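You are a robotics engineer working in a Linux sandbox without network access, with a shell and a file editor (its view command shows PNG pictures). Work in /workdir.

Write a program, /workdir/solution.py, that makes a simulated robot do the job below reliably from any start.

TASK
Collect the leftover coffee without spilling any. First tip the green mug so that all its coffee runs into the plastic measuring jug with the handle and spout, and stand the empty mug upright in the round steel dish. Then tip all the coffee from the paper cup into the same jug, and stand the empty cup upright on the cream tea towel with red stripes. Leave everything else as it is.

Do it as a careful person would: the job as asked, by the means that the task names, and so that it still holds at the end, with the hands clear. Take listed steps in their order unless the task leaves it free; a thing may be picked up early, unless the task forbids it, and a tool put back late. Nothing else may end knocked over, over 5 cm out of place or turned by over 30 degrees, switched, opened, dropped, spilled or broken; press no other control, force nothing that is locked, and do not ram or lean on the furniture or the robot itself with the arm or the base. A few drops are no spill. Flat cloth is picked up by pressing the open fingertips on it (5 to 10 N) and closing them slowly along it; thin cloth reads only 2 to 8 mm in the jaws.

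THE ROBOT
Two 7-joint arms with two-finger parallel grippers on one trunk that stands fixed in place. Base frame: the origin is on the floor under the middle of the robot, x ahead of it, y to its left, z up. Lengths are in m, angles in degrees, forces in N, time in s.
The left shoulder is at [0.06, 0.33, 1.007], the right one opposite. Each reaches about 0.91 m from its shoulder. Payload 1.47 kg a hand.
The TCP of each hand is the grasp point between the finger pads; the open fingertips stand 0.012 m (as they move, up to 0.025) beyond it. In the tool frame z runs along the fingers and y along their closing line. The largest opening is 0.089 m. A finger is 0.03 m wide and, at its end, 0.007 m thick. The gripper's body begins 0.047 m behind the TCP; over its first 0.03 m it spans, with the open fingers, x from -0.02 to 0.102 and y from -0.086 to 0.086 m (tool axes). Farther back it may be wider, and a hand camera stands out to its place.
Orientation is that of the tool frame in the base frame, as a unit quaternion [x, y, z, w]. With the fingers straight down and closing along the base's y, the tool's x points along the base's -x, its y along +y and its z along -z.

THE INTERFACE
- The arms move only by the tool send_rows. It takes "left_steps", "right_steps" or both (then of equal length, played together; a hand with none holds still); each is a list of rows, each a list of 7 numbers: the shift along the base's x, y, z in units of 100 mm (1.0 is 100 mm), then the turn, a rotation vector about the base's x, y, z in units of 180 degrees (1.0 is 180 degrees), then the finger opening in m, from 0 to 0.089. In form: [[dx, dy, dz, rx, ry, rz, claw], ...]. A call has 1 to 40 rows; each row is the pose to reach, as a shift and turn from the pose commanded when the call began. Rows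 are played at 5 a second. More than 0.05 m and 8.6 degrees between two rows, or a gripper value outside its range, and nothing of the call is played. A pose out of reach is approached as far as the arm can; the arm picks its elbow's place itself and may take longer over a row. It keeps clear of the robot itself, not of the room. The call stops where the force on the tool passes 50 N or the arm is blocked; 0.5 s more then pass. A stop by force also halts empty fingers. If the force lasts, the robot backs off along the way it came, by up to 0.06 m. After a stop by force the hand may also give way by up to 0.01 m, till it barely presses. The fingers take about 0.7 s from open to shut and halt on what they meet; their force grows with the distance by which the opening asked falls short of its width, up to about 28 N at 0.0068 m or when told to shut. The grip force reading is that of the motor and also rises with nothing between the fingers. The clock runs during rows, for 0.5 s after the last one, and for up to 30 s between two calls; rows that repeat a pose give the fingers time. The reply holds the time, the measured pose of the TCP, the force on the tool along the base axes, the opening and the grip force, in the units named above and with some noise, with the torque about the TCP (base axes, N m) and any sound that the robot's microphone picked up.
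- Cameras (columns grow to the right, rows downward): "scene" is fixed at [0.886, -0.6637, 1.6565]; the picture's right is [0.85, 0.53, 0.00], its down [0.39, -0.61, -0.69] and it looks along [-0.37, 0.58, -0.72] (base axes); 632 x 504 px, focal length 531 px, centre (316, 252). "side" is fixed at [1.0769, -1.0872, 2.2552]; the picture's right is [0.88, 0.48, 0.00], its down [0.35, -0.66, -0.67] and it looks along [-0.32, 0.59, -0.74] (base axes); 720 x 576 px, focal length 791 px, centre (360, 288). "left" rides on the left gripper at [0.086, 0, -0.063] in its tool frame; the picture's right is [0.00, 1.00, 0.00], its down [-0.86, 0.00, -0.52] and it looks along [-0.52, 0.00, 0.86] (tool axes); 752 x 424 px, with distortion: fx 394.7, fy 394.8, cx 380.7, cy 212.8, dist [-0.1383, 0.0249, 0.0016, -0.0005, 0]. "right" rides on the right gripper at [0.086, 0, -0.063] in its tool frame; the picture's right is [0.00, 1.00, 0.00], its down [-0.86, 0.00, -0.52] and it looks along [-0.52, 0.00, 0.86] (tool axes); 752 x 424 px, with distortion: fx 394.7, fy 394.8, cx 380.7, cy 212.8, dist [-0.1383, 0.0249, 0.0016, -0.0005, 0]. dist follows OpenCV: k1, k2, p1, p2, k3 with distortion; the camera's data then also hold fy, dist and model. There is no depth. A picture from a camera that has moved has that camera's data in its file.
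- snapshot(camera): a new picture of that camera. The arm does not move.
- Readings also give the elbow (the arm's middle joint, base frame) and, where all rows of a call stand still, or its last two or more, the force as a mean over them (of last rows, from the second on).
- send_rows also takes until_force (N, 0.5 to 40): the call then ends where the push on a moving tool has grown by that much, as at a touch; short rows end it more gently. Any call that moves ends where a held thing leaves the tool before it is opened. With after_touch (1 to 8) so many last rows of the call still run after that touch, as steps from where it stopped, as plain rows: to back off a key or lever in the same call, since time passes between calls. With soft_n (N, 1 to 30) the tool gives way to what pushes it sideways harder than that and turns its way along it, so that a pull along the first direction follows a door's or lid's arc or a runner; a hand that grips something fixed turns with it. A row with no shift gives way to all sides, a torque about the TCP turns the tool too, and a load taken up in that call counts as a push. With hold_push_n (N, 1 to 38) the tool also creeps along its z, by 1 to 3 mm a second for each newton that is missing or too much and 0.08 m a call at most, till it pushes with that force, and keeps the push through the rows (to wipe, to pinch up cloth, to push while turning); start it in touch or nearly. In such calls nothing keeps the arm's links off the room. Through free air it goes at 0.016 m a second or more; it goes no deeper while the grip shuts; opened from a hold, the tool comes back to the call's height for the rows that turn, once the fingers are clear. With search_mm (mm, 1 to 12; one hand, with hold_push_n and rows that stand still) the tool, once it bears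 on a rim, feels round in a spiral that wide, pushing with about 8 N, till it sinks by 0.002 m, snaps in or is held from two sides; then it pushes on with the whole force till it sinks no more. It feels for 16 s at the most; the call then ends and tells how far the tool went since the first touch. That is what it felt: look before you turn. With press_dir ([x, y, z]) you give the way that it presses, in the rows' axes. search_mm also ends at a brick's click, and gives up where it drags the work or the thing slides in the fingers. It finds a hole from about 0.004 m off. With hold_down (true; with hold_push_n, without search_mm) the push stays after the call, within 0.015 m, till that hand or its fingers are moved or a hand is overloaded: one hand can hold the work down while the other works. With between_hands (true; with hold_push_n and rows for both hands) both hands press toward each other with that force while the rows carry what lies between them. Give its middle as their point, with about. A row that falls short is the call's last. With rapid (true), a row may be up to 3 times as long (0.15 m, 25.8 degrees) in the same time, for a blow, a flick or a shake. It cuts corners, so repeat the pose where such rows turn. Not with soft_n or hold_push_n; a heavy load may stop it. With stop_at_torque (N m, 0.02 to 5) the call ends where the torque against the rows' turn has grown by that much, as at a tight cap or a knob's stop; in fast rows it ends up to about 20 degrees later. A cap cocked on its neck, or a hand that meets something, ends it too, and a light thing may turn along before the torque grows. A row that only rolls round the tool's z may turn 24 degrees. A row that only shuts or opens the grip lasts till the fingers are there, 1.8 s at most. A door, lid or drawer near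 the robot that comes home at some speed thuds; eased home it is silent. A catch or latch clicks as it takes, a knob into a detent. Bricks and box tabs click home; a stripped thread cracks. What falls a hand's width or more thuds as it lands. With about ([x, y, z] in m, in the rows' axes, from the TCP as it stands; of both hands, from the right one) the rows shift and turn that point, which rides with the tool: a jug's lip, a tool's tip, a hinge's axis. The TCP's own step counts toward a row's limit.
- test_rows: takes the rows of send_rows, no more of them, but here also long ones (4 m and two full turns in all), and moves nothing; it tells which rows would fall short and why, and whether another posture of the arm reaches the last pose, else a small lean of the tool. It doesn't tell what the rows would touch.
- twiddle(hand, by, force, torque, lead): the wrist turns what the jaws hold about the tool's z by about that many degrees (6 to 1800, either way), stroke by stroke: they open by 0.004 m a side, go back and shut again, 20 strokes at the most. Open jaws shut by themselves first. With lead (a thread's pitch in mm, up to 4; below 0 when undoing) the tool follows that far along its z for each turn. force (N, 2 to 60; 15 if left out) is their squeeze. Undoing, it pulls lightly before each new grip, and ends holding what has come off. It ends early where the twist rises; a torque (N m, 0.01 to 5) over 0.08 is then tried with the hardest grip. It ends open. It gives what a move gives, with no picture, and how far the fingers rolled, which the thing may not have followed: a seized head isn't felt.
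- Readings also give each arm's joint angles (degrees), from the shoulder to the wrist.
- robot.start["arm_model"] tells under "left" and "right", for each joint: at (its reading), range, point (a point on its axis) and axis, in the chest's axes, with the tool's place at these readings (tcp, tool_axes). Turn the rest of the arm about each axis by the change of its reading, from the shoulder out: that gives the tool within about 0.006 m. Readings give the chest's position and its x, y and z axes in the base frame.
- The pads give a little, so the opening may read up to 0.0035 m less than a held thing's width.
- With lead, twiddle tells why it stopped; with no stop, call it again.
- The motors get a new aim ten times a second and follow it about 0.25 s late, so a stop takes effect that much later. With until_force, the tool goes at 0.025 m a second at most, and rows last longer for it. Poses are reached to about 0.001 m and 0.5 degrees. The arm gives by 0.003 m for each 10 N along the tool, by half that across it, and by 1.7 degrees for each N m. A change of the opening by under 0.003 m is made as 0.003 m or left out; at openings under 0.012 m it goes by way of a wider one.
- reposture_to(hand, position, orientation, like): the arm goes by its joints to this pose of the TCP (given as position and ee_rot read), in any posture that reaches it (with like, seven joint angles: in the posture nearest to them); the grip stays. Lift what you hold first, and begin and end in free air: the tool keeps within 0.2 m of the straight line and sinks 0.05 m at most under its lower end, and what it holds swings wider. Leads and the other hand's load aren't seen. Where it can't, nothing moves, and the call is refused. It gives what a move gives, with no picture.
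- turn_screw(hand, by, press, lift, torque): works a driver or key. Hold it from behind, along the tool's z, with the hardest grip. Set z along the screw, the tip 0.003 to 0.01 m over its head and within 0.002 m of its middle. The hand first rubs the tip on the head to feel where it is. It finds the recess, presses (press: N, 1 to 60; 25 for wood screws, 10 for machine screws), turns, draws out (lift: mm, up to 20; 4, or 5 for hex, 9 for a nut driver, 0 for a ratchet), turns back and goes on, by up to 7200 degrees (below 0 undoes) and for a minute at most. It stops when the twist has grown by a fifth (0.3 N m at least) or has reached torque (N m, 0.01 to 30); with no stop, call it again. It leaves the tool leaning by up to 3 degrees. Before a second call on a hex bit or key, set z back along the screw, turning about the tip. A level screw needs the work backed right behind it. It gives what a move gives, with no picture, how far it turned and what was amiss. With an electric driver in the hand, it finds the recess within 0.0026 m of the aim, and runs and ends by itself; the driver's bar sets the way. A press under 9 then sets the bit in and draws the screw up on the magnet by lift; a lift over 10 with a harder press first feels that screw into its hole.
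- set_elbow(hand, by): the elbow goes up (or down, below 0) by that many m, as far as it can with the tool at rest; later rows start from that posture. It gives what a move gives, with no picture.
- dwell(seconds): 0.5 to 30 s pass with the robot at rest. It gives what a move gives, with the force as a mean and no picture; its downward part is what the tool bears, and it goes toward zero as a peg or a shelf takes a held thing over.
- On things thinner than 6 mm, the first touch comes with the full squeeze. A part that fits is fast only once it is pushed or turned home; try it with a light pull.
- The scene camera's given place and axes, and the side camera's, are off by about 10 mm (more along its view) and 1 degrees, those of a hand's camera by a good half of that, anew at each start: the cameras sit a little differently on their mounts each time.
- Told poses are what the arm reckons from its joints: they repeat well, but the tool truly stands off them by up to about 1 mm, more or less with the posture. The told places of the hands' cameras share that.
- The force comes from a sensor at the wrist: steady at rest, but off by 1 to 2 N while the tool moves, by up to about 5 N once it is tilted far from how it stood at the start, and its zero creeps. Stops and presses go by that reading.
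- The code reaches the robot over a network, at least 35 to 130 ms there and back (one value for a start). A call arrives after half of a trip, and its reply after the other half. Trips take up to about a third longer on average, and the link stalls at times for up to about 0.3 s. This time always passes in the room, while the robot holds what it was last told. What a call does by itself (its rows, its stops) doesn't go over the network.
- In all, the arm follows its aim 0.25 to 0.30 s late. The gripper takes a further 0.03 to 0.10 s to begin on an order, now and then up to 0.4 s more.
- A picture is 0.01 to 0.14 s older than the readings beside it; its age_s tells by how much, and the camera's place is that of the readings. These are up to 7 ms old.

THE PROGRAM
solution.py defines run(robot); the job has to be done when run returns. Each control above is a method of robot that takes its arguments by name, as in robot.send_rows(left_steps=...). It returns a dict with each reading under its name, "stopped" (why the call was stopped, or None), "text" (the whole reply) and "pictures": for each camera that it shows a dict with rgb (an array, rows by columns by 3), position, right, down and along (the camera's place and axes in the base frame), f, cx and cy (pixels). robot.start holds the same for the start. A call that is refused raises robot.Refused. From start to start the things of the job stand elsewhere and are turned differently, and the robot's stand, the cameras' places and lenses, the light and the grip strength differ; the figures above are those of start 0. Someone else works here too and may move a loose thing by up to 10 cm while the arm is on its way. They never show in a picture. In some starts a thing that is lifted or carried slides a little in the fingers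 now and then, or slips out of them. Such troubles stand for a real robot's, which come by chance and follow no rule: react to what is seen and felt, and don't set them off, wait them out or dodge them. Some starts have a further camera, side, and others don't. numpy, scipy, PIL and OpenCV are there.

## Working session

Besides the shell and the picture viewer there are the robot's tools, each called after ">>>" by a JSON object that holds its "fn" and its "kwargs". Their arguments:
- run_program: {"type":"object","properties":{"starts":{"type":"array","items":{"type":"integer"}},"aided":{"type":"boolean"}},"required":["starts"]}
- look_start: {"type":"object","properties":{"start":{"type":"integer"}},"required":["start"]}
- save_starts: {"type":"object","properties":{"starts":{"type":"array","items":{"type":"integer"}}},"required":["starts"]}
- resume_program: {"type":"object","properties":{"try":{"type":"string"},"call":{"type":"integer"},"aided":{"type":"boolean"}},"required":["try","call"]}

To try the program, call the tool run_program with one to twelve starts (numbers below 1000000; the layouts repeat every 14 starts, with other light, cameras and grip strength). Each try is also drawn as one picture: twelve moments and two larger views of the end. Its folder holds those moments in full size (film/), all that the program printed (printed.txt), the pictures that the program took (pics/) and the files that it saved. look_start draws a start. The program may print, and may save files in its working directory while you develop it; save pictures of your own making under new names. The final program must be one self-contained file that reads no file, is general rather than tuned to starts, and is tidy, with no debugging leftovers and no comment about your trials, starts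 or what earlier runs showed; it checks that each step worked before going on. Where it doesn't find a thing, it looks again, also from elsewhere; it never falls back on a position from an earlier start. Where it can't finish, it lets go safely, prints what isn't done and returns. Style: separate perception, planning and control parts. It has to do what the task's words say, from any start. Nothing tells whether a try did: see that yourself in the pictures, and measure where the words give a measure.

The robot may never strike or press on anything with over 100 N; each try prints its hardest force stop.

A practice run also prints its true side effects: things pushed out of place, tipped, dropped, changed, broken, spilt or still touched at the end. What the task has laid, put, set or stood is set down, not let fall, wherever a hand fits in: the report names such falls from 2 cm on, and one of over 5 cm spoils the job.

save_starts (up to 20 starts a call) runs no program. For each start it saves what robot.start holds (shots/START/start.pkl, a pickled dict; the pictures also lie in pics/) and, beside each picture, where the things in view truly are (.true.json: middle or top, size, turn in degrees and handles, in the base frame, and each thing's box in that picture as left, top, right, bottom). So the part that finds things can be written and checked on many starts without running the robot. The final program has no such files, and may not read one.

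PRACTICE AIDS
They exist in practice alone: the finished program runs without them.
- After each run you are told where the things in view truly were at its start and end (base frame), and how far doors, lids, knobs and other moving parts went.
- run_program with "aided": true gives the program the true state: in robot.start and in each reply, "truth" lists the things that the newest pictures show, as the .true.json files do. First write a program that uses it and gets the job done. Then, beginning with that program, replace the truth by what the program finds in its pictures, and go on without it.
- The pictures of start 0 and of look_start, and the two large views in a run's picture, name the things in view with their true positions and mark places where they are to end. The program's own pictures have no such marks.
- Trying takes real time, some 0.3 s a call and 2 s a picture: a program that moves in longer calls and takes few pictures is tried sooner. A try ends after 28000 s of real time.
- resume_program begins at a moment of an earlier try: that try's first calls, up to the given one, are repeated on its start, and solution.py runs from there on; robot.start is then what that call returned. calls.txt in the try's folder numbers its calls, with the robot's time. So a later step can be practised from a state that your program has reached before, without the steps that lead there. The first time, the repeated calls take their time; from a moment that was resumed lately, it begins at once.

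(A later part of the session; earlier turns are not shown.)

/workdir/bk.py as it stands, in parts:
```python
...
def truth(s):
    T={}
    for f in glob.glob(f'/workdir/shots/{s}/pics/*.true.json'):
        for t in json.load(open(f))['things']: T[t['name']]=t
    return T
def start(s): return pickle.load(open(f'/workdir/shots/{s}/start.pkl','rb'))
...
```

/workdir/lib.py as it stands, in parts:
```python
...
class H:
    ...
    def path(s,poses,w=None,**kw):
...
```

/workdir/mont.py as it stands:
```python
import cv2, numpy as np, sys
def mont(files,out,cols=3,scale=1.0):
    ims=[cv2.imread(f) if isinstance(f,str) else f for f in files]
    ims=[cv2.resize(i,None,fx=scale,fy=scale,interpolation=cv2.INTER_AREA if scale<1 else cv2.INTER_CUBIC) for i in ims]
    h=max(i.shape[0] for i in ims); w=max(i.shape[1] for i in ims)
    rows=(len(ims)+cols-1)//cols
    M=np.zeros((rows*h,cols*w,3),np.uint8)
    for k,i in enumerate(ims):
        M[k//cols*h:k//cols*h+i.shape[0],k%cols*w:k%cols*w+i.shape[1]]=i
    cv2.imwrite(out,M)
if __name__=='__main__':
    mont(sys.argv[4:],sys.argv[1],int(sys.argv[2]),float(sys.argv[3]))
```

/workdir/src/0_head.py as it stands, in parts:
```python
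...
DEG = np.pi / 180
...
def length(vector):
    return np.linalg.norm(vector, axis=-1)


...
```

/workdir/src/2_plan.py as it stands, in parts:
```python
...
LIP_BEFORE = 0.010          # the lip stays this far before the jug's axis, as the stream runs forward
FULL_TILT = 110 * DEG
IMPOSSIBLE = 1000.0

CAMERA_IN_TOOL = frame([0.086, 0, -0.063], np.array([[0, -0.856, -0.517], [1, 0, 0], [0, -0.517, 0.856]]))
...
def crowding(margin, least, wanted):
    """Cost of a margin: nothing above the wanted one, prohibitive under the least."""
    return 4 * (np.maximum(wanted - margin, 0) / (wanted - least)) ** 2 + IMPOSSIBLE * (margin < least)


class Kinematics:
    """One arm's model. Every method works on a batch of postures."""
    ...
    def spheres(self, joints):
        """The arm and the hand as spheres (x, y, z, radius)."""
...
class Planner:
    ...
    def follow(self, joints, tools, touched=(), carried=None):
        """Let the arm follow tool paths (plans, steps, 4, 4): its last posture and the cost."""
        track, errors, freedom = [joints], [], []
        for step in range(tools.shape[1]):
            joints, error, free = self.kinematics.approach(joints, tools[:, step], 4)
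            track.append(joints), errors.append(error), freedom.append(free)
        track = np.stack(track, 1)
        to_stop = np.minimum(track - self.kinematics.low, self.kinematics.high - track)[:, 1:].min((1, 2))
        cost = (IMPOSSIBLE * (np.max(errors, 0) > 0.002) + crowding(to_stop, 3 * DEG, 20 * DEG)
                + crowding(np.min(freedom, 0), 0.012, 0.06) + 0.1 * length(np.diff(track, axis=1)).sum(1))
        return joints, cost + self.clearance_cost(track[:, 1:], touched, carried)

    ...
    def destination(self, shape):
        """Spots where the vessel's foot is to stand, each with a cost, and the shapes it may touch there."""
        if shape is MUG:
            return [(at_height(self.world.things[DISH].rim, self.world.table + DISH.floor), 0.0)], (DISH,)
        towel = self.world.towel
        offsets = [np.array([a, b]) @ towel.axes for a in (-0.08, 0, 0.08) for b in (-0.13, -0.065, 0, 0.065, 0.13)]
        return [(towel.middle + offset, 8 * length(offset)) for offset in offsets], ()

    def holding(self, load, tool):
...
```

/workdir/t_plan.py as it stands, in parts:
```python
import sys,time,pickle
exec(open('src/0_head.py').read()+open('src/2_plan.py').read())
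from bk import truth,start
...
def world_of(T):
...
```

View /workdir/start0/pics/000_side.png

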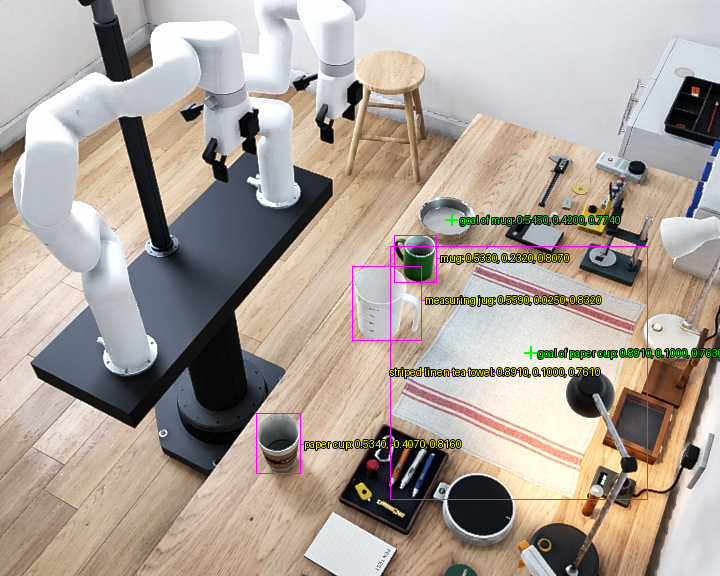

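```bash
cd /workdir; ls runs/003_start3 runs/003_start3/*; cat runs/003_start3/calls.txt | head -70; python3 mont.py v/a.png 4 0.7 shots/{0,1,2,3,4,5,6,7,8,9,10,11}/pics/000_scene.png
```

```text
runs/003_start3/calls.txt
runs/003_start3/film.png
runs/003_start3/printed.txt
runs/003_start3/shots.pkl
runs/003_start3/solution.py

runs/003_start3:
calls.txt
film
film.png
pics
printed.txt
shots.pkl
solution.py

runs/003_start3/film:
00_0s.png
01_5s.png
02_17s.png
03_23s.png
04_35s.png
05_40s.png
06_51s.png
07_57s.png
08_72s.png
09_78s.png
10_84s.png
11_87s.png

runs/003_start3/pics:
000_left.json
000_left.png
000_right.json
000_right.png
000_scene.json
000_scene.png
000_side.json
000_side.png
002_right.json
002_right.png
005_left.json
005_left.png
007_left.json
007_left.png
011_left.json
011_left.png
014_left.json
014_left.png
021_left.json
021_left.png
025_left.json
025_left.png
026_right.json
026_right.png
028_right.json
028_right.png
029_left.json
029_left.png
033_right.json
033_right.png
034_left.json
034_left.png
038_right.json
038_right.png
039_left.json
039_left.png
042_right.json
042_right.png
043_left.json
043_left.png
047_right.json
047_right.png
048_left.json
048_left.png
051_right.json
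051_right.png
052_left.json
052_left.png
056_right.json
056_right.png
057_left.json
057_left.png
061_right.json
061_right.png
062_left.json
062_left.png
067_left.json
067_left.png
068_right.json
068_right.png
072_left.json
072_left.png
077_left.json
077_left.png
080_left.json
080_left.png
081_scene.json
081_scene.png
083_left.json
083_left.png
1 3.0 s reposture_to
2 3.0 s snapshot
3 5.3 s reposture_to
4 5.4 s snapshot
5 6.6 s send_rows
6 6.7 s snapshot
7 8.3 s dwell
8 11.7 s send_rows
9 11.8 s snapshot
10 13.4 s send_rows
11 15.0 s dwell
12 15.1 s snapshot
13 16.7 s send_rows
14 18.3 s dwell
15 20.9 s send_rows
16 22.5 s dwell
17 22.6 s snapshot
18 26.6 s send_rows
19 28.2 s dwell
20 28.3 s snapshot
21 28.4 s snapshot
22 33.0 s send_rows
23 33.1 s snapshot
24 33.2 s snapshot
25 34.8 s dwell
26 36.8 s send_rows
27 36.9 s snapshot
28 37.0 s snapshot
29 38.6 s dwell
30 40.2 s send_rows
31 40.3 s snapshot
32 40.4 s snapshot
33 42.0 s dwell
34 43.6 s send_rows
35 43.7 s snapshot
36 43.8 s snapshot
37 45.4 s dwell
38 47.0 s send_rows
39 47.1 s snapshot
40 47.2 s snapshot
41 48.8 s dwell
42 50.3 s send_rows
43 50.4 s snapshot
44 50.5 s snapshot
45 52.1 s dwell
46 53.5 s send_rows
47 53.6 s snapshot
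48 53.7 s snapshot
49 55.3 s dwell
50 57.1 s send_rows
51 57.2 s snapshot
52 57.3 s snapshot
53 58.9 s dwell
54 64.3 s send_rows
55 65.9 s dwell
56 66.0 s snapshot
57 66.0 s snapshot
58 72.5 s send_rows
59 74.5 s send_rows
60 74.6 s snapshot
61 78.3 s send_rows
62 79.9 s dwell
63 81.5 s send_rows
64 81.6 s snapshot
65 84.0 s send_rows
66 84.1 s snapshot
67 84.2 s snapshot
68 86.9 s reposture_to
69 87.0 s snapshot
```

View /workdir/v/a.png

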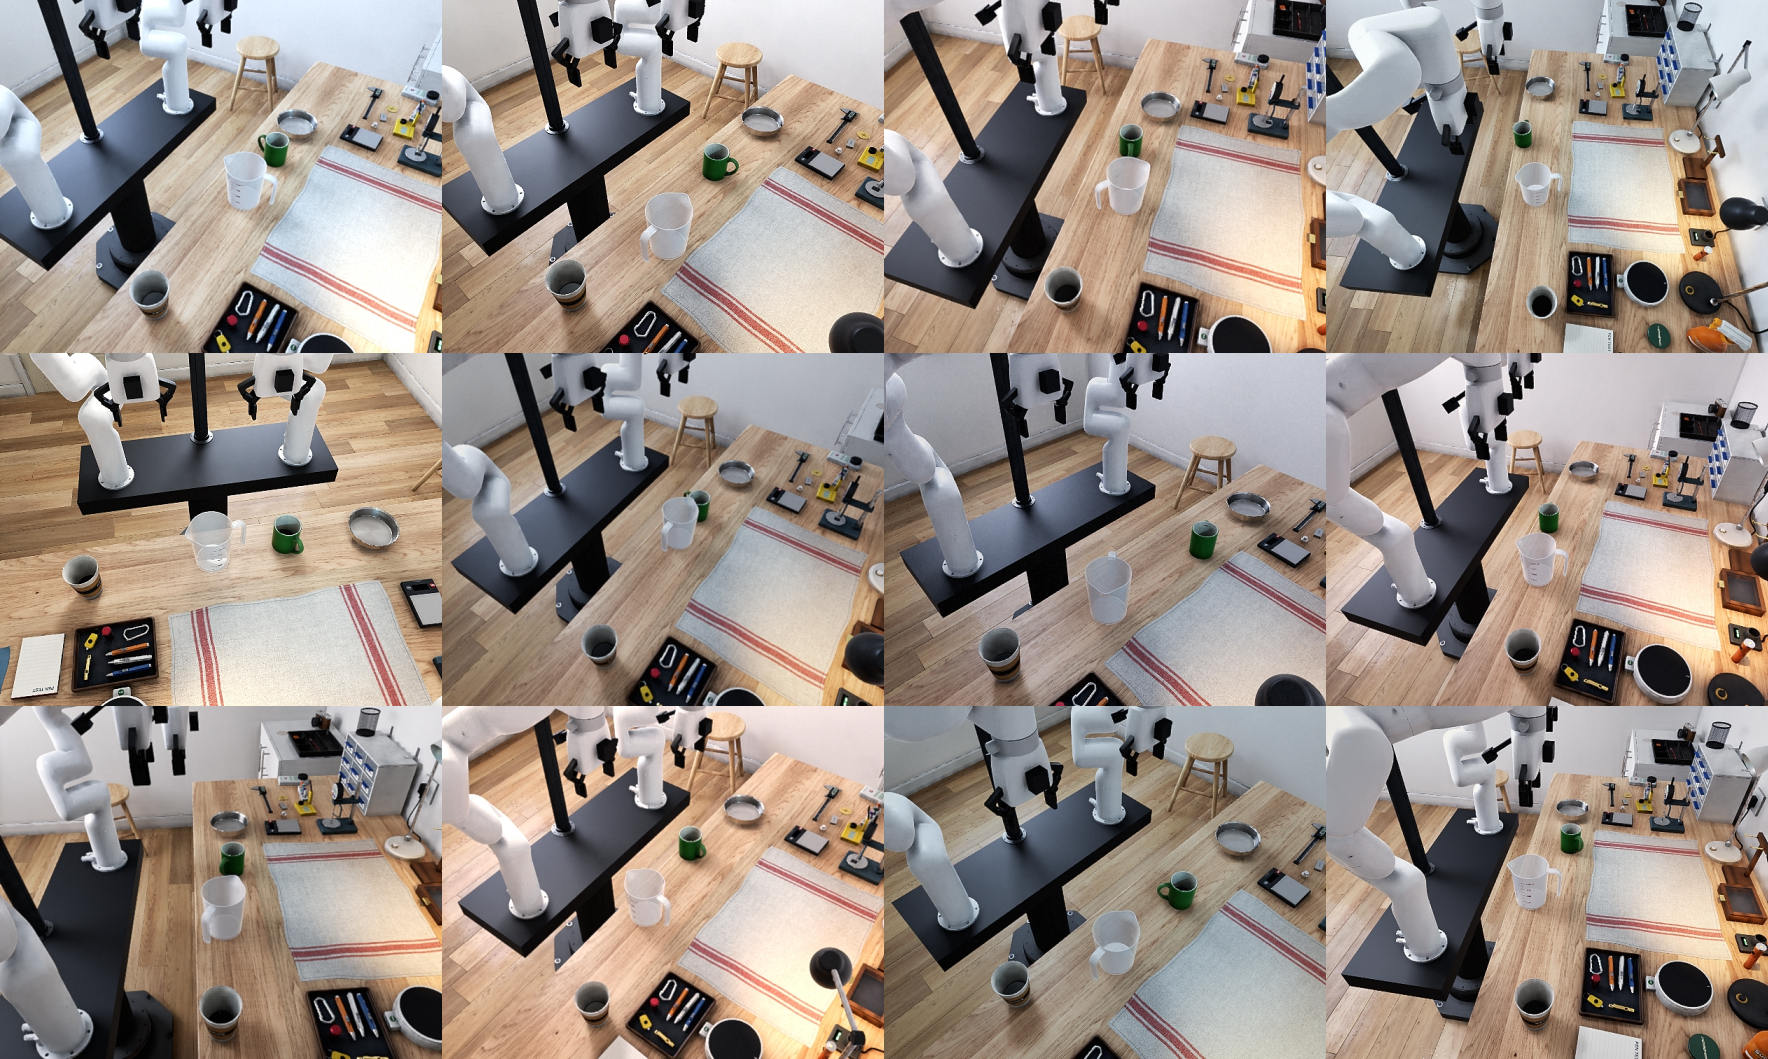

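```bash
cd /workdir; python3 - <<'E'
import re
s=open('src/2_plan.py').read()
s=s.replace('''        offsets = [np.array([a, b]) @ towel.axes for a in (-0.08, 0, 0.08) for b in (-0.13, -0.065, 0, 0.065, 0.13)]
        return [(towel.middle + offset, 8 * length(offset)) for offset in offsets], ()
''','''        shares = np.array([(a, b) for a in np.linspace(-1, 1, 5) for b in np.linspace(-1, 1, 5)])
        spots = towel.middle + shares * (towel.half - TOWEL_MARGIN) @ towel.axes
        spots = spots[np.argsort(length(spots - self.kinematics.shoulder))[:15]]
        return [(spot, 8 * length(spot - towel.middle)) for spot in spots], ()
''')
s=s.replace('''FULL_TILT = 110 * DEG
''','''FULL_TILT = 110 * DEG
TOWEL_MARGIN = 0.09         # between the cup's axis and the towel's edges and stripes
''')
s=s.replace('''                + crowding(np.min(freedom, 0), 0.012, 0.06) + 0.1 * length(np.diff(track, axis=1)).sum(1))''',
'''                + crowding(np.min(freedom, 0), 0.012, 0.06) + 0.1 * length(np.diff(track, axis=1)).sum(1)
                + (np.maximum(np.abs(track[:, 1:, 2]).max(1) - 30 * DEG, 0) / (40 * DEG)) ** 2)''')
open('src/2_plan.py','w').write(s)
E
(python3 t_plan.py 0 1 2 3 4 5 6 > /tmp/a.txt &  python3 t_plan.py 7 8 9 10 11 12 13 > /tmp/b.txt; wait); cat /tmp/a.txt /tmp/b.txt
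```

```text
  view left 61 [0.36 0.3  1.14] [  5. -73.   3. 157.  -3.  50.   8.]
  view right 62 [ 0.36 -0.3   1.14] [  5. -73.   3. 157.  -3.  50.   8.]
  view right 30 [ 0.54 -0.29  1.07] [ -27.   19.    2.  106.   71.  108. -128.]
0 green mug t2 n 12 yaw 27 handle 144 c 0.4 [ 24. -19.   4. 139. -54.  44.  90.] | pour 45 50 c 0.4 [ 28.  -2.  14. 126. -57.  30.  82.] | set 75 [0.55 0.42 0.77] c 0.2 [  8.  14.  -3. 128. -64.  50. 129.]
  view left 32 [0.54 0.34 1.07] [ -33.   23.    3.  100.   68.  112. -128.]
0 paper cup t6 n 12 yaw 74 handle 0 c 0.4 [ -50.   23.    3.  101.   59.  105. -132.] | pour 30 -70 c 0.4 [ -16.   16.   30.  118.   75.   72. -129.] | set 60 [0.83 0.04 0.76] c 1.3 [   8.   76.   25.   48.   81.   32. -122.]
1 green mug t2 n 12 yaw -141 handle 156 c 0.3 [  -4.   29.    4.   74.   27.  112. -138.] | pour -120 -50 c 0.5 [ 24.  16.  11. 105.  48.  30. -73.] | set -60 [0.47 0.49 0.77] c 0.3 [ -15.   14.  -27.  128.   57.   66. -139.]
1 paper cup t5 n 12 yaw 75 handle -150 c 0.4 [ -52.   18.    3.  107.   56.  107. -135.] | pour 0 -70 c 0.4 [ -26.   -8.   27.  143.   96.   68. -134.] | set 90 [ 0.72 -0.01  0.76] c 5.9 [  -6.   68.   25.   64.   61.   63. -123.]
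2 green mug t2 n 12 yaw -112 handle 36 c 0.3 [  -6.   -1.   -0.  116.   38.   91. -127.] | pour -135 -50 c 0.6 [  9.   3.  16. 119.  55.  48. -95.] | set -75 [0.49 0.4  0.77] c 0.2 [ -17.   13.  -13.  128.   52.   65. -139.]
2 paper cup t5 n 12 yaw 102 handle -40 c 0.5 [ -48.   29.    5.   90.   41.  124. -142.] | pour 45 -70 c 0.3 [ -20.   15.   25.  118.   61.   91. -133.] | set 75 [0.79 0.05 0.76] c 0.6 [   7.   76.   23.   48.   71.   47. -117.]
3 green mug t2 n 12 yaw -98 handle -180 c 0.2 [ -11.  -13.   -3.  129.   41.   86. -123.] | pour -135 -50 c 0.5 [  8.   7.  20. 114.  52.  46. -91.] | set -60 [0.45 0.54 0.77] c 0.3 [ -29.   18.  -20.  123.   52.   70. -141.]
3 paper cup t5 n 12 yaw 63 handle -130 c 0.4 [ -55.   25.    3.   99.   62.  101. -129.] | pour 45 -70 c 0.3 [ -25.   18.   27.  114.   57.   93. -133.] | set 75 [0.78 0.05 0.76] c 1.0 [   4.   73.   26.   54.   71.   45. -120.]
4 green mug t2 n 12 yaw -148 handle 168 c 0.2 [  -1.   28.    4.   76.   24.  113. -142.] | pour -135 -50 c 0.5 [ 15.   3.  12. 118.  55.  47. -94.] | set -75 [0.47 0.45 0.77] c 0.3 [ -15.   16.  -21.  125.   50.   71. -143.]
4 paper cup t5 n 12 yaw 79 handle 100 c 0.4 [ -49.   25.    3.   98.   56.  108. -132.] | pour 45 -70 c 0.3 [ -22.   14.   25.  119.   60.   92. -134.] | set 90 [0.72 0.1  0.76] c 1.5 [   8.   75.   25.   50.   64.   57. -117.]
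5 green mug t2 n 12 yaw -62 handle -132 c 0.6 [  3. -30.  -6. 148.  49.  52. -92.] | pour -15 50 c 0.4 [ 21. -26.   9. 148.  61.  32. -81.] | set -30 [0.49 0.46 0.77] c 0.4 [   3.    3.  -32.  144.   83.   39. -129.]
5 paper cup t6 n 12 yaw 80 handle 20 c 0.4 [ -51.   30.    4.   90.   54.  112. -131.] | pour 45 -70 c 0.4 [ -15.   16.   32.  118.   67.   81. -130.] | set 75 [0.78 0.05 0.76] c 0.9 [   5.   73.   25.   54.   72.   45. -120.]
6 green mug t2 n 12 yaw -71 handle -168 c 0.2 [ -15.   -5.   -1.  123.   49.   68. -108.] | pour -135 -50 c 0.4 [ 13.  18.  21. 102.  46.  41. -83.] | set -45 [0.53 0.54 0.77] c 0.3 [ -28.   19.  -13.  121.   63.   58. -130.]
6 paper cup t5 n 12 yaw 78 handle -170 c 0.4 [ -54.   25.    4.   97.   54.  111. -134.] | pour 30 -70 c 0.3 [ -30.   10.   23.  123.   64.   90. -134.] | set 75 [ 0.78 -0.01  0.76] c 1.7 [  -2.   69.   24.   61.   72.   50. -123.]
7 green mug t3 n 12 yaw -105 handle -156 c 0.3 [   6.  -15.   -3.  132.   44.   79. -117.] | pour -150 -50 c 0.5 [ 23.  13.  14. 106.  50.  50. -93.] | set -75 [0.43 0.53 0.77] c 0.3 [ -20.   21.  -30.  119.   46.   80. -150.]
7 paper cup t6 n 12 yaw 88 handle 60 c 0.4 [ -53.   39.    5.   76.   49.  121. -131.] | pour 75 -70 c 0.3 [ -23.   30.   24.   95.   32.  119. -141.] | set 90 [0.73 0.05 0.76] c 1.4 [   3.   73.   23.   53.   63.   61. -119.]
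8 green mug t2 n 12 yaw 52 handle -180 c 0.2 [ 41.  -7.   1. 125. -47.  74. 113.] | pour 45 50 c 0.4 [ 50.  -3.   9. 125. -56.  43.  92.] | set 90 [0.51 0.47 0.77] c 0.2 [ 19.  15. -19. 128. -54.  53. 130.]
8 paper cup t5 n 12 yaw 102 handle -130 c 0.5 [ -45.   26.    4.   95.   42.  122. -141.] | pour 60 -70 c 0.3 [ -17.   23.   24.  106.   49.  102. -134.] | set 75 [0.78 0.05 0.76] c 1.0 [   6.   73.   23.   54.   74.   47. -120.]
9 green mug t3 n 12 yaw 23 handle -36 c 0.4 [ 59. -38.   7. 151. -44.  71. 104.] | pour 30 50 c 0.5 [ 58.   4.   9. 118. -57.  39.  88.] | set 105 [0.41 0.44 0.77] c 0.3 [ 26.   6. -21. 138. -46.  64. 141.]
9 paper cup t6 n 12 yaw 74 handle 90 c 0.4 [ -59.   35.    5.   83.   53.  114. -130.] | pour 75 -70 c 0.3 [ -27.   26.   28.  102.   31.  117. -142.] | set 90 [0.73 0.05 0.76] c 1.5 [   2.   74.   26.   53.   61.   60. -118.]
10 green mug t2 n 12 yaw 59 handle 168 c 0.2 [ 44.   4.  -1. 112. -44.  80. 117.] | pour 45 50 c 0.4 [ 49.  13.   7. 107. -56.  43.  88.] | set 105 [0.51 0.51 0.77] c 0.3 [ 18.  21. -23. 121. -44.  59. 130.]
10 paper cup t5 n 12 yaw 103 handle -50 c 0.5 [ -45.   26.    4.   94.   42.  122. -142.] | pour 30 -70 c 0.3 [ -24.   10.   20.  124.   67.   88. -134.] | set 90 [ 0.72 -0.01  0.76] c 3.2 [  -3.   67.   21.   64.   66.   65. -124.]
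11 green mug t3 n 12 yaw 110 handle -156 c 0.3 [ 41.  21.  -4.  85. -23. 112. 146.] | pour 45 50 c 0.9 [ 60.  -0.  17. 121. -53.  57. 102.] | set 105 [0.42 0.46 0.77] c 0.3 [ 23.   6. -21. 139. -48.  62. 140.]
11 paper cup t6 n 12 yaw 89 handle -40 c 0.4 [ -61.   41.    6.   71.   43.  129. -136.] | pour 75 -70 c 0.3 [ -27.   14.   31.  118.   37.  112. -145.] | set 75 [0.74 0.05 0.76] c 0.5 [  -0.   65.   29.   71.   78.   42. -130.]
12 green mug t2 n 11 yaw -120 handle -36 c 0.3 [  -3.   18.    3.   91.   37.   95. -125.] | pour 0 50 c 0.8 [ 11. -17.  36. 142.  59.  12. -55.] | set -45 [0.47 0.48 0.77] c 0.4 [  -7.    7.  -30.  139.   67.   54. -134.]
12 paper cup t8 n 12 yaw 87 handle 170 c 0.9 [ -62.   20.    3.  103.   39.  122. -145.] | pour 45 -70 c 0.4 [ -26.   16.   34.  118.   60.   88. -132.] | set 90 [0.67 0.1  0.76] c 1.5 [   1.   65.   31.   73.   67.   49. -127.]
13 green mug t2 n 12 yaw 42 handle -48 c 0.6 [ 35. -37.   7. 151. -45.  67. 101.] | pour 30 50 c 0.5 [ 42.   2.  17. 122. -58.  32.  82.] | set 105 [0.51 0.56 0.77] c 0.3 [  4.  21. -15. 118. -49.  57. 128.]
13 paper cup t5 n 12 yaw 84 handle -50 c 0.4 [ -62.   30.    5.   88.   44.  122. -139.] | pour 60 -70 c 0.3 [ -29.   24.   29.  105.   43.  106. -136.] | set 75 [ 0.78 -0.01  0.76] c 1.7 [  -4.   69.   27.   61.   70.   49. -123.]
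```

```bash
cd /workdir; cat > /tmp/d.py <<'E'
import sys; sys.path.insert(0,'/workdir')
from t_plan import *
for s in range(14):
    st=start(s); T=truth(s); K=Kinematics(st,'right'); print(s,K.shoulder,np.array(st['chest position']),T['striped linen tea towel']['centre'],T['striped linen tea towel'].get('yaw'))
s=1; st=start(s); w=world_of(truth(s)); K=Kinematics(st,'right')
q=np.radians([[-6,68,25,64,61,63,-123]]); S=K.spheres(q)[0]; print(np.c_[S,S[:,2]-S[:,3]-0.76][:22]); print(w.things)
E
python3 /tmp/d.py
```

```text
0 [ 0.06 -0.33  1.01] [-0.    0.    1.01] [0.891, 0.1, 0.761] None
1 [ 0.06 -0.33  1.01] [ 0.   -0.    1.01] [0.841, 0.05, 0.761] None
2 [ 0.06 -0.33  1.01] [-0.    0.    1.01] [0.791, 0.05, 0.761] None
3 [ 0.06 -0.33  1.01] [ 0.   -0.    1.01] [0.841, 0.05, 0.761] None
4 [ 0.06 -0.33  1.01] [ 0.   -0.    1.01] [0.841, 0.1, 0.761] None
5 [ 0.06 -0.33  1.01] [0.   0.   1.01] [0.841, 0.05, 0.761] None
6 [ 0.06 -0.33  1.01] [ 0.   -0.    1.01] [0.841, 0.05, 0.761] None
7 [ 0.06 -0.33  1.01] [-0.   -0.    1.01] [0.791, 0.05, 0.761] None
8 [ 0.06 -0.33  1.01] [-0.   -0.    1.01] [0.841, 0.05, 0.761] None
9 [ 0.06 -0.33  1.01] [ 0.   -0.    1.01] [0.791, 0.05, 0.761] None
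10 [ 0.06 -0.33  1.01] [0.   0.   1.01] [0.841, 0.05, 0.761] None
11 [ 0.06 -0.33  1.01] [0.   0.   1.01] [0.741, 0.05, 0.761] None
12 [ 0.06 -0.33  1.01] [ 0.   -0.    1.01] [0.791, 0.1, 0.761] None
13 [ 0.06 -0.33  1.01] [0.   0.   1.01] [0.841, 0.05, 0.761] None
[[ 0.06 -0.33  1.01  0.07  0.18]
 [ 0.07 -0.27  1.01  0.06  0.19]
 [ 0.16 -0.31  1.03  0.06  0.21]
 [ 0.25 -0.34  1.05  0.06  0.23]
 [ 0.35 -0.29  1.09  0.06  0.27]
 [ 0.35 -0.38  1.05  0.06  0.23]
 [ 0.44 -0.31  1.03  0.07  0.2 ]
 [ 0.51 -0.29  0.98  0.06  0.17]
 [ 0.56 -0.29  0.91  0.04  0.11]
 [ 0.62 -0.27  0.86  0.04  0.06]
 [ 0.65 -0.26  0.92  0.05  0.11]
 [ 0.72 -0.09  0.84  0.02  0.06]
 [ 0.72 -0.13  0.85  0.03  0.05]
 [ 0.72 -0.16  0.85  0.04  0.05]
 [ 0.72 -0.18  0.86  0.05  0.05]
 [ 0.72 -0.23  0.87  0.04  0.07]
 [ 0.72 -0.27  0.89  0.05  0.08]
 [ 0.72 -0.07  0.93  0.02  0.15]
 [ 0.72 -0.11  0.91  0.01  0.13]
 [ 0.72 -0.13  0.8   0.02  0.02]
 [ 0.72 -0.15  0.81  0.02  0.03]
 [ 0.75 -0.09  0.84  0.02  0.06]]
{Shape(name='green mug', rim=0.039, foot=0.038, height=0.095, floor=0.007, handle=((0.048, 0.017), (0.058, 0.017), (0.068, 0.025), (0.072, 0.04), (0.068, 0.057), (0.058, 0.07), (0.048, 0.076)), spout=0.0): Thing(shape=Shape(name='green mug', rim=0.039, foot=0.038, height=0.095, floor=0.007, handle=((0.048, 0.017), (0.058, 0.017), (0.068, 0.025), (0.072, 0.04), (0.068, 0.057), (0.058, 0.07), (0.048, 0.076)), spout=0.0), rim=array([0.49, 0.18, 0.85]), yaw=0.2617993877991494), Shape(name='measuring jug', rim=0.06, foot=0.047, height=0.145, floor=0.003, handle=((0.068, 0.012), (0.078, 0.012), (0.088, 0.015), (0.094, 0.028), (0.095, 0.048), (0.096, 0.068), (0.096, 0.088)), spout=0.012): Thing(shape=Shape(name='measuring jug', rim=0.06, foot=0.047, height=0.145, floor=0.003, handle=((0.068, 0.012), (0.078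, 0.012), (0.088, 0.015), (0.094, 0.028), (0.095, 0.048), (0.096, 0.068), (0.096, 0.088)), spout=0.012), rim=array([ 0.56, -0.12,  0.91]), yaw=-1.53588974175501), Shape(name='paper cup', rim=0.045, foot=0.03, height=0.112, floor=0.007, handle=(), spout=0.0): Thing(shape=Shape(name='paper cup', rim=0.045, foot=0.03, height=0.112, floor=0.007, handle=(), spout=0.0), rim=array([ 0.49, -0.4 ,  0.87]), yaw=-1.3089969389957472), Shape(name='steel dish', rim=0.075, foot=0.066, height=0.038, floor=0.014, handle=(), spout=0.0): Thing(shape=Shape(name='steel dish', rim=0.075, foot=0.066, height=0.038, floor=0.014, handle=(), spout=0.0), rim=array([0.47, 0.49, 0.8 ]), yaw=0.0)}
```

```bash
cd /workdir; python3 - <<'E'
import pickle
S=pickle.load(open('runs/003_start3/shots.pkl','rb'))
print(len(S))
for k in (1,12,20):
    c,r=S[k]; print(c,[x for x in r if x!='truth'], {a:b for a,b in r['pictures'][c].items() if a!='rgb'})
    for t in r['truth']: print('   ',t)
print(S[12][1]['text'][:600])
E
cat runs/003_start3/pics/011_left.json; cat runs/003_start3/printed.txt | head -40
```

```text
32
right ['stopped', 'text', 'taken', 'pictures'] {'position': array([ 0.5608, -0.4372,  1.103 ]), 'right': array([9.849e-01, 1.730e-01, 8.000e-04]), 'down': array([ 0.074 , -0.4172, -0.9058]), 'along': array([-0.1563,  0.8922, -0.4237]), 'f': 394.7, 'cx': 380.7, 'cy': 212.8, 'fy': 394.8, 'dist': array([-0.1383,  0.0249,  0.0016, -0.0005,  0.    ]), 'model': 'radial', 'age_s': 0.046}
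    {'name': 'mug', 'centre': [0.414, 0.223, 0.807], 'size': [0.116, 0.078, 0.095], 'yaw': 82.0, 'tilt': 0, 'foot_top_z': [0.76, 0.855], 'handles': [[0.421, 0.276, 0.815]]}
    {'name': 'measuring jug', 'centre': [0.509, -0.059, 0.832], 'size': [0.173, 0.12, 0.145], 'yaw': 11.0, 'tilt': 0, 'foot_top_z': [0.76, 0.905], 'handles': [[0.588, -0.045, 0.84]]}
    {'name': 'parts dish', 'top': [0.453, 0.541, 0.774], 'size': [0.094, 0.094], 'yaw': 60.0}
    {'name': 'paper cup', 'centre': [0.561, -0.473, 0.816], 'size': [0.09, 0.088, 0.112], 'yaw': -67.0, 'tilt': 0, 'foot_top_z': [0.76, 0.872]}
    {'name': 'striped linen tea towel', 'centre': [0.841, 0.05, 0.761], 'corners': [[1.057, -0.248, 0.761], [1.053, 0.351, 0.762], [0.631, 0.355, 0.761], [0.634, -0.245, 0.761]], 'top_z': 0.762, 'own_corners': [[0.631, 0.355, 0.761], [0.634, -0.245, 0.761], [1.057, -0.248, 0.761], [1.053, 0.351, 0.762]], 'lies_open': 1.0}
    {'name': 'capsule cap', 'centre': [0.67, -0.397, 0.802], 'size': [0.023, 0.023, 0.014], 'yaw': -90.0, 'tilt': 0, 'foot_top_z': [0.795, 0.808]}
    {'name': 'pill capsule', 'centre': [0.67, -0.397, 0.782], 'size': [0.022, 0.022, 0.037], 'yaw': -90.0, 'tilt': 0, 'foot_top_z': [0.764, 0.801]}
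    {'name': 'carabiner gate', 'centre': [0.656, -0.33, 0.767], 'handles': [[0.655, -0.336, 0.767]], 'moves': 'turns', 'axis': [0.0, 0.0, 1.0], 'pivot': [0.655, -0.313, 0.767], 'now': -0.0, 'shut_open': [0.0, 32.0]}
    {'name': 'steel carabiner', 'centre': [0.669, -0.329, 0.767], 'size': [0.073, 0.037, 0.008], 'yaw': -82.0, 'tilt': 0, 'foot_top_z': [0.763, 0.771]}
    {'name': 'fob light button', 'centre': [0.676, -0.444, 0.773], 'handles': [[0.676, -0.444, 0.775]], 'moves': 'slides', 'axis': [0.0, 0.0, -1.0], 'now': -0.0, 'shut_open': [0.0, 0.002]}
    {'name': 'yellow fob light', 'centre': [0.667, -0.439, 0.768], 'size': [0.062, 0.023, 0.008], 'yaw': -29.0, 'tilt': 0, 'foot_top_z': [0.764, 0.772]}
    {'name': 'orange pen thumb slider', 'centre': [0.714, -0.362, 0.776], 'handles': [[0.713, -0.36, 0.778]], 'moves': 'slides', 'axis': [0.07, -1.0, 0.0], 'now': 0.0, 'shut_open': [0.0, 0.008]}
    {'name': 'orange slider pen', 'centre': [0.713, -0.352, 0.769], 'size': [0.108, 0.012, 0.011], 'yaw': -86.0, 'tilt': 0, 'foot_top_z': [0.764, 0.775]}
    {'name': 'felt tray', 'centre': [0.715, -0.382, 0.768], 'size': [0.205, 0.16, 0.016], 'yaw': -90.0, 'tilt': 0, 'foot_top_z': [0.76, 0.776]}
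    {'name': 'white pen thumb slider', 'centre': [0.74, -0.356, 0.776], 'handles': [[0.74, -0.354, 0.778]], 'moves': 'slides', 'axis': [-0.03, -1.0, 0.0], 'now': 0.0, 'shut_open': [0.0, 0.008]}
    {'name': 'white slider pen', 'centre': [0.74, -0.346, 0.769], 'size': [0.108, 0.012, 0.011], 'yaw': -92.0, 'tilt': 0, 'foot_top_z': [0.764, 0.775]}
left ['stopped', 'text', 'taken', 'pictures'] {'position': array([ 0.4839, -0.0879,  1.02  ]), 'right': array([-0.7733,  0.1034, -0.6256]), 'down': array([-0.179 ,  0.9109,  0.3717]), 'along': array([ 0.6084,  0.3994, -0.6859]), 'f': 394.7, 'cx': 380.7, 'cy': 212.8, 'fy': 394.8, 'dist': array([-0.1383,  0.0249,  0.0016, -0.0005,  0.    ]), 'model': 'radial', 'age_s': 0.049}
    {'name': 'mug', 'centre': [0.557, 0.013, 0.966], 'size': [0.116, 0.078, 0.095], 'yaw': 69.0, 'tilt': 55, 'foot_top_z': [0.885, 1.046], 'handles': [[0.564, 0.039, 1.013]]}
    {'name': 'measuring jug', 'centre': [0.509, -0.059, 0.832], 'size': [0.173, 0.12, 0.145], 'yaw': 11.0, 'tilt': 0, 'foot_top_z': [0.76, 0.905], 'handles': [[0.588, -0.045, 0.84]]}
    {'name': 'parts dish', 'top': [0.453, 0.541, 0.774], 'size': [0.094, 0.094], 'yaw': 60.0}
    {'name': 'paper cup', 'centre': [0.561, -0.473, 0.816], 'size': [0.09, 0.088, 0.112], 'yaw': -67.0, 'tilt': 0, 'foot_top_z': [0.76, 0.872]}
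    {'name': 'striped linen tea towel', 'centre': [0.841, 0.05, 0.761], 'corners': [[1.057, -0.248, 0.761], [1.053, 0.351, 0.762], [0.631, 0.355, 0.761], [0.634, -0.245, 0.761]], 'top_z': 0.762, 'own_corners': [[0.631, 0.355, 0.761], [0.634, -0.245, 0.761], [1.057, -0.248, 0.761], [1.053, 0.351, 0.762]], 'lies_open': 1.0}
    {'name': 'capsule cap', 'centre': [0.67, -0.397, 0.802], 'size': [0.023, 0.023, 0.014], 'yaw': -90.0, 'tilt': 0, 'foot_top_z': [0.795, 0.808]}
    {'name': 'pill capsule', 'centre': [0.67, -0.397, 0.782], 'size': [0.022, 0.022, 0.037], 'yaw': -90.0, 'tilt': 0, 'foot_top_z': [0.764, 0.801]}
    {'name': 'steel carabiner', 'centre': [0.669, -0.329, 0.767], 'size': [0.073, 0.037, 0.008], 'yaw': -82.0, 'tilt': 0, 'foot_top_z': [0.763, 0.771]}
    {'name': 'yellow fob light', 'centre': [0.667, -0.439, 0.768], 'size': [0.062, 0.023, 0.008], 'yaw': -29.0, 'tilt': 0, 'foot_top_z': [0.764, 0.772]}
    {'name': 'orange slider pen', 'centre': [0.713, -0.352, 0.769], 'size': [0.108, 0.012, 0.011], 'yaw': -86.0, 'tilt': 0, 'foot_top_z': [0.764, 0.775]}
    {'name': 'felt tray', 'centre': [0.715, -0.382, 0.768], 'size': [0.205, 0.16, 0.016], 'yaw': -90.0, 'tilt': 0, 'foot_top_z': [0.76, 0.776]}
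    {'name': 'white slider pen', 'centre': [0.74, -0.346, 0.769], 'size': [0.108, 0.012, 0.011], 'yaw': -92.0, 'tilt': 0, 'foot_top_z': [0.764, 0.775]}
    {'name': 'brass whistle', 'centre': [0.74, -0.449, 0.769], 'size': [0.062, 0.01, 0.01], 'yaw': -6.0, 'tilt': 0, 'foot_top_z': [0.764, 0.774]}
    {'name': 'blue slider pen', 'centre': [0.766, -0.35, 0.769], 'size': [0.108, 0.012, 0.011], 'yaw': -87.0, 'tilt': 0, 'foot_top_z': [0.764, 0.775]}
    {'name': 'turntable key', 'centre': [0.816, -0.368, 0.777], 'handles': [[0.816, -0.368, 0.779]], 'moves': 'slides', 'axis': [0.0, 0.0, -1.0], 'now': -0.0, 'shut_open': [0.0, 0.002]}
    {'name': 'test pad', 'centre': [0.712, -0.568, 0.764], 'size': [0.105, 0.148, 0.009], 'yaw': -93.0, 'tilt': 0, 'foot_top_z': [0.76, 0.769]}
left ['stopped', 'text', 'taken', 'pictures'] {'position': array([ 0.4611, -0.1126,  0.9661]), 'right': array([-0.4579,  0.452 , -0.7655]), 'down': array([-0.4054,  0.6602,  0.6323]), 'along': array([ 0.7912,  0.5999, -0.1191]), 'f': 394.7, 'cx': 380.7, 'cy': 212.8, 'fy': 394.8, 'dist': array([-0.1383,  0.0249,  0.0016, -0.0005,  0.    ]), 'model': 'radial', 'age_s': 0.028}
    {'name': 'mug', 'centre': [0.539, -0.006, 0.998], 'size': [0.116, 0.078, 0.095], 'yaw': 147.0, 'tilt': 92, 'foot_top_z': [0.931, 1.064], 'handles': [[0.524, -0.005, 1.05]]}
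    {'name': 'measuring jug', 'centre': [0.509, -0.059, 0.832], 'size': [0.173, 0.12, 0.145], 'yaw': 11.0, 'tilt': 0, 'foot_top_z': [0.76, 0.905], 'handles': [[0.588, -0.045, 0.84]]}
    {'name': 'parts dish', 'top': [0.453, 0.541, 0.774], 'size': [0.094, 0.094], 'yaw': 60.0}
    {'name': 'paper cup', 'centre': [0.561, -0.473, 0.816], 'size': [0.09, 0.088, 0.112], 'yaw': -67.0, 'tilt': 0, 'foot_top_z': [0.76, 0.872]}
    {'name': 'striped linen tea towel', 'centre': [0.841, 0.05, 0.761], 'corners': [[1.057, -0.248, 0.761], [1.053, 0.351, 0.762], [0.631, 0.355, 0.761], [0.634, -0.245, 0.761]], 'top_z': 0.762, 'own_corners': [[0.631, 0.355, 0.761], [0.634, -0.245, 0.761], [1.057, -0.248, 0.761], [1.053, 0.351, 0.762]], 'lies_open': 1.0}
    {'name': 'capsule cap', 'centre': [0.67, -0.397, 0.802], 'size': [0.023, 0.023, 0.014], 'yaw': -90.0, 'tilt': 0, 'foot_top_z': [0.795, 0.808]}
    {'name': 'pill capsule', 'centre': [0.67, -0.397, 0.782], 'size': [0.022, 0.022, 0.037], 'yaw': -90.0, 'tilt': 0, 'foot_top_z': [0.764, 0.801]}
    {'name': 'steel carabiner', 'centre': [0.669, -0.329, 0.767], 'size': [0.073, 0.037, 0.008], 'yaw': -82.0, 'tilt': 0, 'foot_top_z': [0.763, 0.771]}
    {'name': 'yellow fob light', 'centre': [0.667, -0.439, 0.768], 'size': [0.062, 0.023, 0.008], 'yaw': -29.0, 'tilt': 0, 'foot_top_z': [0.764, 0.772]}
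    {'name': 'orange slider pen', 'centre': [0.713, -0.352, 0.769], 'size': [0.108, 0.012, 0.011], 'yaw': -86.0, 'tilt': 0, 'foot_top_z': [0.764, 0.775]}
    {'name': 'felt tray', 'centre': [0.715, -0.382, 0.768], 'size': [0.205, 0.16, 0.016], 'yaw': -90.0, 'tilt': 0, 'foot_top_z': [0.76, 0.776]}
    {'name': 'white slider pen', 'centre': [0.74, -0.346, 0.769], 'size': [0.108, 0.012, 0.011], 'yaw': -92.0, 'tilt': 0, 'foot_top_z': [0.764, 0.775]}
    {'name': 'brass whistle', 'centre': [0.74, -0.449, 0.769], 'size': [0.062, 0.01, 0.01], 'yaw': -6.0, 'tilt': 0, 'foot_top_z': [0.764, 0.774]}
    {'name': 'blue slider pen', 'centre': [0.766, -0.35, 0.769], 'size': [0.108, 0.012, 0.011], 'yaw': -87.0, 'tilt': 0, 'foot_top_z': [0.764, 0.775]}
    {'name': 'turntable key', 'centre': [0.816, -0.368, 0.777], 'handles': [[0.816, -0.368, 0.779]], 'moves': 'slides', 'axis': [0.0, 0.0, -1.0], 'now': -0.0, 'shut_open': [0.0, 0.002]}
    {'name': 'test pad', 'centre': [0.712, -0.568, 0.764], 'size': [0.105, 0.148, 0.009], 'yaw': -93.0, 'tilt': 0, 'foot_top_z': [0.76, 0.769]}
taken
{"position": [0.4178, 0.1926, 0.9387], "right": [-0.8673, -0.4977, 0.001], "down": [-0.4837, 0.8426, -0.237], "along": [0.1171, -0.206, -0.9715], "f": 394.7, "cx": 380.7, "cy": 212.8, "fy": 394.8, "dist": [-0.1383, 0.0249, 0.0016, -0.0005, 0], "model": "radial", "age_s": 0.031}repost 3.0 [ -37.   43.    8.   84.   64.  123. -130.] [-38.1, 42.6, 9.2, 84.4, 63.7, 122.7, -130.0] [0.5476, -0.366, 1.0239] None
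repost 5.3 [  0. -42. -10. 165.  48.  50. -98.] [1.3, -42.5, -11.7, 164.7, 47.0, 49.1, -98.0] [0.3781, 0.2626, 0.9566] None
left t 6.6 p [0.3851 0.25   0.8824] err 0.4 0.19 q [11.8, -28.8, -16.0, 167.3, 63.6, 36.1, -115.8] F [2.7, -0.4, 1.1] T [0.12, 0.35, -0.22] w 0.0889 0.1 None []
  weigh empty [2.4, -0.4, 0.8] [0.09, 0.28, -0.2] 0.0889 0.1 [('mug', [0.414, 0.223, 0.807], 0), ('paper cup', [0.561, -0.473, 0.816], 0)]
left t 11.7 p [0.4103 0.2066 0.8329] err 0.5 0.19 q [22.5, -10.3, -14.6, 160.2, 91.5, 31.7, -135.5] F [2.4, 0.3, 0.7] T [0.02, 0.29, -0.22] w 0.0889 0.1 None []
left t 13.4 p [0.4098 0.2065 0.833 ] err 0.3 0.19 q [22.5, -10.4, -14.6, 160.2, 91.4, 31.7, -135.5] F [0.5, -0.8, 1.7] T [0.02, 0.29, -0.21] w 0.0793 28.3 None []
  weigh gripped [0.5, -0.7, 1.5] [0.0, 0.29, -0.21] 0.0793 28.7 [('mug', [0.414, 0.223, 0.808], 0), ('paper cup', [0.561, -0.473, 0.816], 0)]
left t 16.7 p [0.4101 0.2068 0.8532] err 0.3 0.13 q [21.9, -15.2, -13.9, 161.2, 85.0, 30.7, -128.3] F [2.3, -0.1, -3.0] T [0.05, 0.3, -0.2] w 0.0793 27.7 None []
  weigh lifted [2.1, 0.0, -3.0] [0.04, 0.29, -0.19] 0.0793 27.4 [('mug', [0.414, 0.223, 0.827], 0), ('paper cup', [0.561, -0.473, 0.816], 0)]
left t 20.9 p [0.4094 0.2065 1.003 ] err 0.5 0.19 q [9.9, -39.2, -6.0, 157.2, 48.8, 44.9, -86.5] F [2.6, 0.0, -3.1] T [0.04, 0.32, -0.22] w 0.0793 27.9 None []
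  weigh up [2.5, 0.3, -3.2] [-0.01, 0.31, -0.24] 0.0793 27.4 [('mug', [0.413, 0.223, 0.977], 0), ('paper cup', [0.561, -0.473, 0.816], 0)]
left t 26.6 p [ 0.5364 -0.0114  0.9979] err 0.3 0.32 q [24.6, 6.9, 1.3, 115.1, 56.1, 44.7, -92.9] F [2.2, 0.1, -3.4] T [0.02, 0.26, -0.23] w 0.0793 27.7 None []
  weigh over [2.2, 0.0, -3.4] [0.03, 0.26, -0.23] 0.0793 27.6 [('mug', [0.546, 0.003, 0.972], 0), ('paper cup', [0.561, -0.473, 0.816], 0)]
left t 33.0 p [ 0.5393 -0.0083  0.9794] err 0.6 0.19 q [35.3, 3.7, 0.0, 124.6, -7.5, 18.5, -52.4] F [1.4, 0.5, -2.9] T [-0.09, 0.31, -0.09] w 0.0793 27.9 None []
  weigh 40 [1.3, 0.3, -2.9] [-0.08, 0.29, -0.07] 0.0793 27.6 [('mug', [0.558, 0.015, 0.97], 40), ('paper cup', [0.561, -0.473, 0.816], 0)]
left t 36.8 p [ 0.5372 -0.0112  0.9667] err 0.6 0.23 q [41.2, 5.2, -4.4, 123.8, -46.4, 21.0, -22.1] F [1.6, 0.4, -2.5] T [-0.11, 0.39, -0.07] w 0.0793 27.5 None []
  weigh 55 [1.5, 0.2, -2.6] [-0.09, 0.38, -0.06] 0.0793 27.7 [('mug', [0.556, 0.013, 0.966], 55), ('paper cup', [0.561, -0.473, 0.816], 0)]
left t 40.2 p [ 0.5339 -0.0148  0.9669] err 0.9 0.25 q [44.8, 6.1, -4.3, 122.2, -62.7, 28.6, -10.2] F [1.8, 0.5, -3.3] T [-0.15, 0.33, -0.06] w 0.0793 27.5 None []
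  weigh 65 [1.7, 0.4, -2.9] [-0.13, 0.35, -0.05] 0.0793 28.2 [('mug', [0.554, 0.01, 0.971], 65), ('paper cup', [0.561, -0.473, 0.816], 0)]
left t 43.6 p [ 0.5309 -0.0181  0.9704] err 1.1 0.23 q [48.4, 7.2, -3.2, 121.1, -73.6, 38.2, -3.3] F [2.5, 0.5, -2.4] T [-0.13, 0.4, -0.03] w 0.0793 27.5 None []
  weigh 75 [1.4, 0.3, -2.5] [-0.13, 0.32, -0.02] 0.0793 28.0 [('mug', [0.549, 0.005, 0.979], 75), ('paper cup', [0.561, -0.473, 0.816], 0)]
left t 47.0 p [ 0.5259 -0.023   0.9754] err 0.5 0.17 q [51.6, 8.8, -1.7, 120.4, -80.6, 47.7, -0.6] F [2.0, 0.7, -2.0] T [-0.16, 0.4, -0.06] w 0.0793 27.6 None []
  weigh 85 [1.9, 1.0, -1.8] [-0.18, 0.39, -0.11] 0.0793 27.8 [('mug', [0.543, -0.001, 0.99], 85), ('paper cup', [0.561, -0.473, 0.816], 0)]
left t 50.3 p [ 0.5225 -0.0266  0.9804] err 0.7 0.29 q [54.0, 10.3, -0.8, 120.0, -84.9, 54.6, 0.9] F [2.1, 0.7, -2.0] T [-0.14, 0.34, -0.04] w 0.0793 27.8 None []
  weigh 92 [2.1, 0.5, -2.1] [-0.14, 0.32, -0.02] 0.0793 28.1 [('mug', [0.539, -0.006, 0.998], 92), ('paper cup', [0.561, -0.473, 0.816], 0)]
left t 53.5 p [ 0.5188 -0.0315  0.9879] err 0.7 0.12 q [56.5, 12.5, 0.1, 119.1, -88.4, 62.5, 0.6] F [2.1, 0.8, -2.0] T [-0.16, 0.31, -0.05] w 0.0793 28.3 None []
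  weigh 100 [2.2, 0.8, -2.0] [-0.15, 0.31, -0.04] 0.0793 28.2 [('mug', [0.533, -0.013, 1.009], 100), ('paper cup', [0.561, -0.473, 0.816], 0)]
left t 57.1 p [ 0.513  -0.0372  0.9959] err 0.9 0.12 q [59.6, 15.5, 0.6, 118.6, -93.0, 71.8, 0.1] F [2.6, 0.8, -1.7] T [-0.13, 0.32, -0.01] w 0.0793 27.5 None []
  weigh 110 [2.6, 0.9, -1.7] [-0.14, 0.33, -0.02] 0.0793 27.4 [('mug', [0.525, -0.021, 1.021], 110), ('paper cup', [0.561, -0.473, 0.816], 0)]
left t 64.3 p [ 0.5366 -0.0114  0.9984] err 0.4 0.5 q [22.0, 6.7, 4.2, 115.3, 55.6, 44.0, -93.0] F [1.8, 0.3, -2.5] T [0.0, 0.23, -0.19] w 0.0793 27.7 None []
  weigh back [2.3, -0.1, -2.5] [0.04, 0.28, -0.22] 0.0793 28.4 [('mug', [0.546, 0.003, 0.973], 0), ('paper cup', [0.561, -0.473, 0.816], 0)]
left t 72.5 p [0.4499 0.5425 0.9983] err 0.6 0.17 q [-8.7, -16.9, -34.8, 136.7, 44.0, 52.0, -99.9] F [2.2, 0.1, -2.0] T [0.02, 0.32, -0.12] w 0.0793 28.0 None []
left t 74.5 p [0.4504 0.5428 0.9002] err 0.4 0.17 q [-5.0, -4.0, -39.3, 140.7, 61.2, 47.8, -119.9] F [2.1, 0.6, -2.0] T [-0.05, 0.3, -0.14] w 0.0793 28.0 None []
left t 78.3 p [0.4503 0.5427 0.8474] err 22.4 0.17 q [-5.7, 6.1, -39.0, 140.4, 72.8, 49.5, -131.8] F [2.3, 0.4, -2.0] T [-0.02, 0.33, -0.16] w 0.0793 28.1 stopped in row 15 (left hand): the force on the tool changed by as much as was asked; the commanded pose now lies on the row's line, as far along as the tool got []
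clock: 78.3
left_position: [0.4503, 0.5427, 0.8474]
left_ee_rot: [0.893, -0.24, 0.369, 0.1]
left_force: [2.3, 0.4, -2.0]
left_wrist_torque: [-0.02, 0.33, -0.16]
left_width: 0.0793
```

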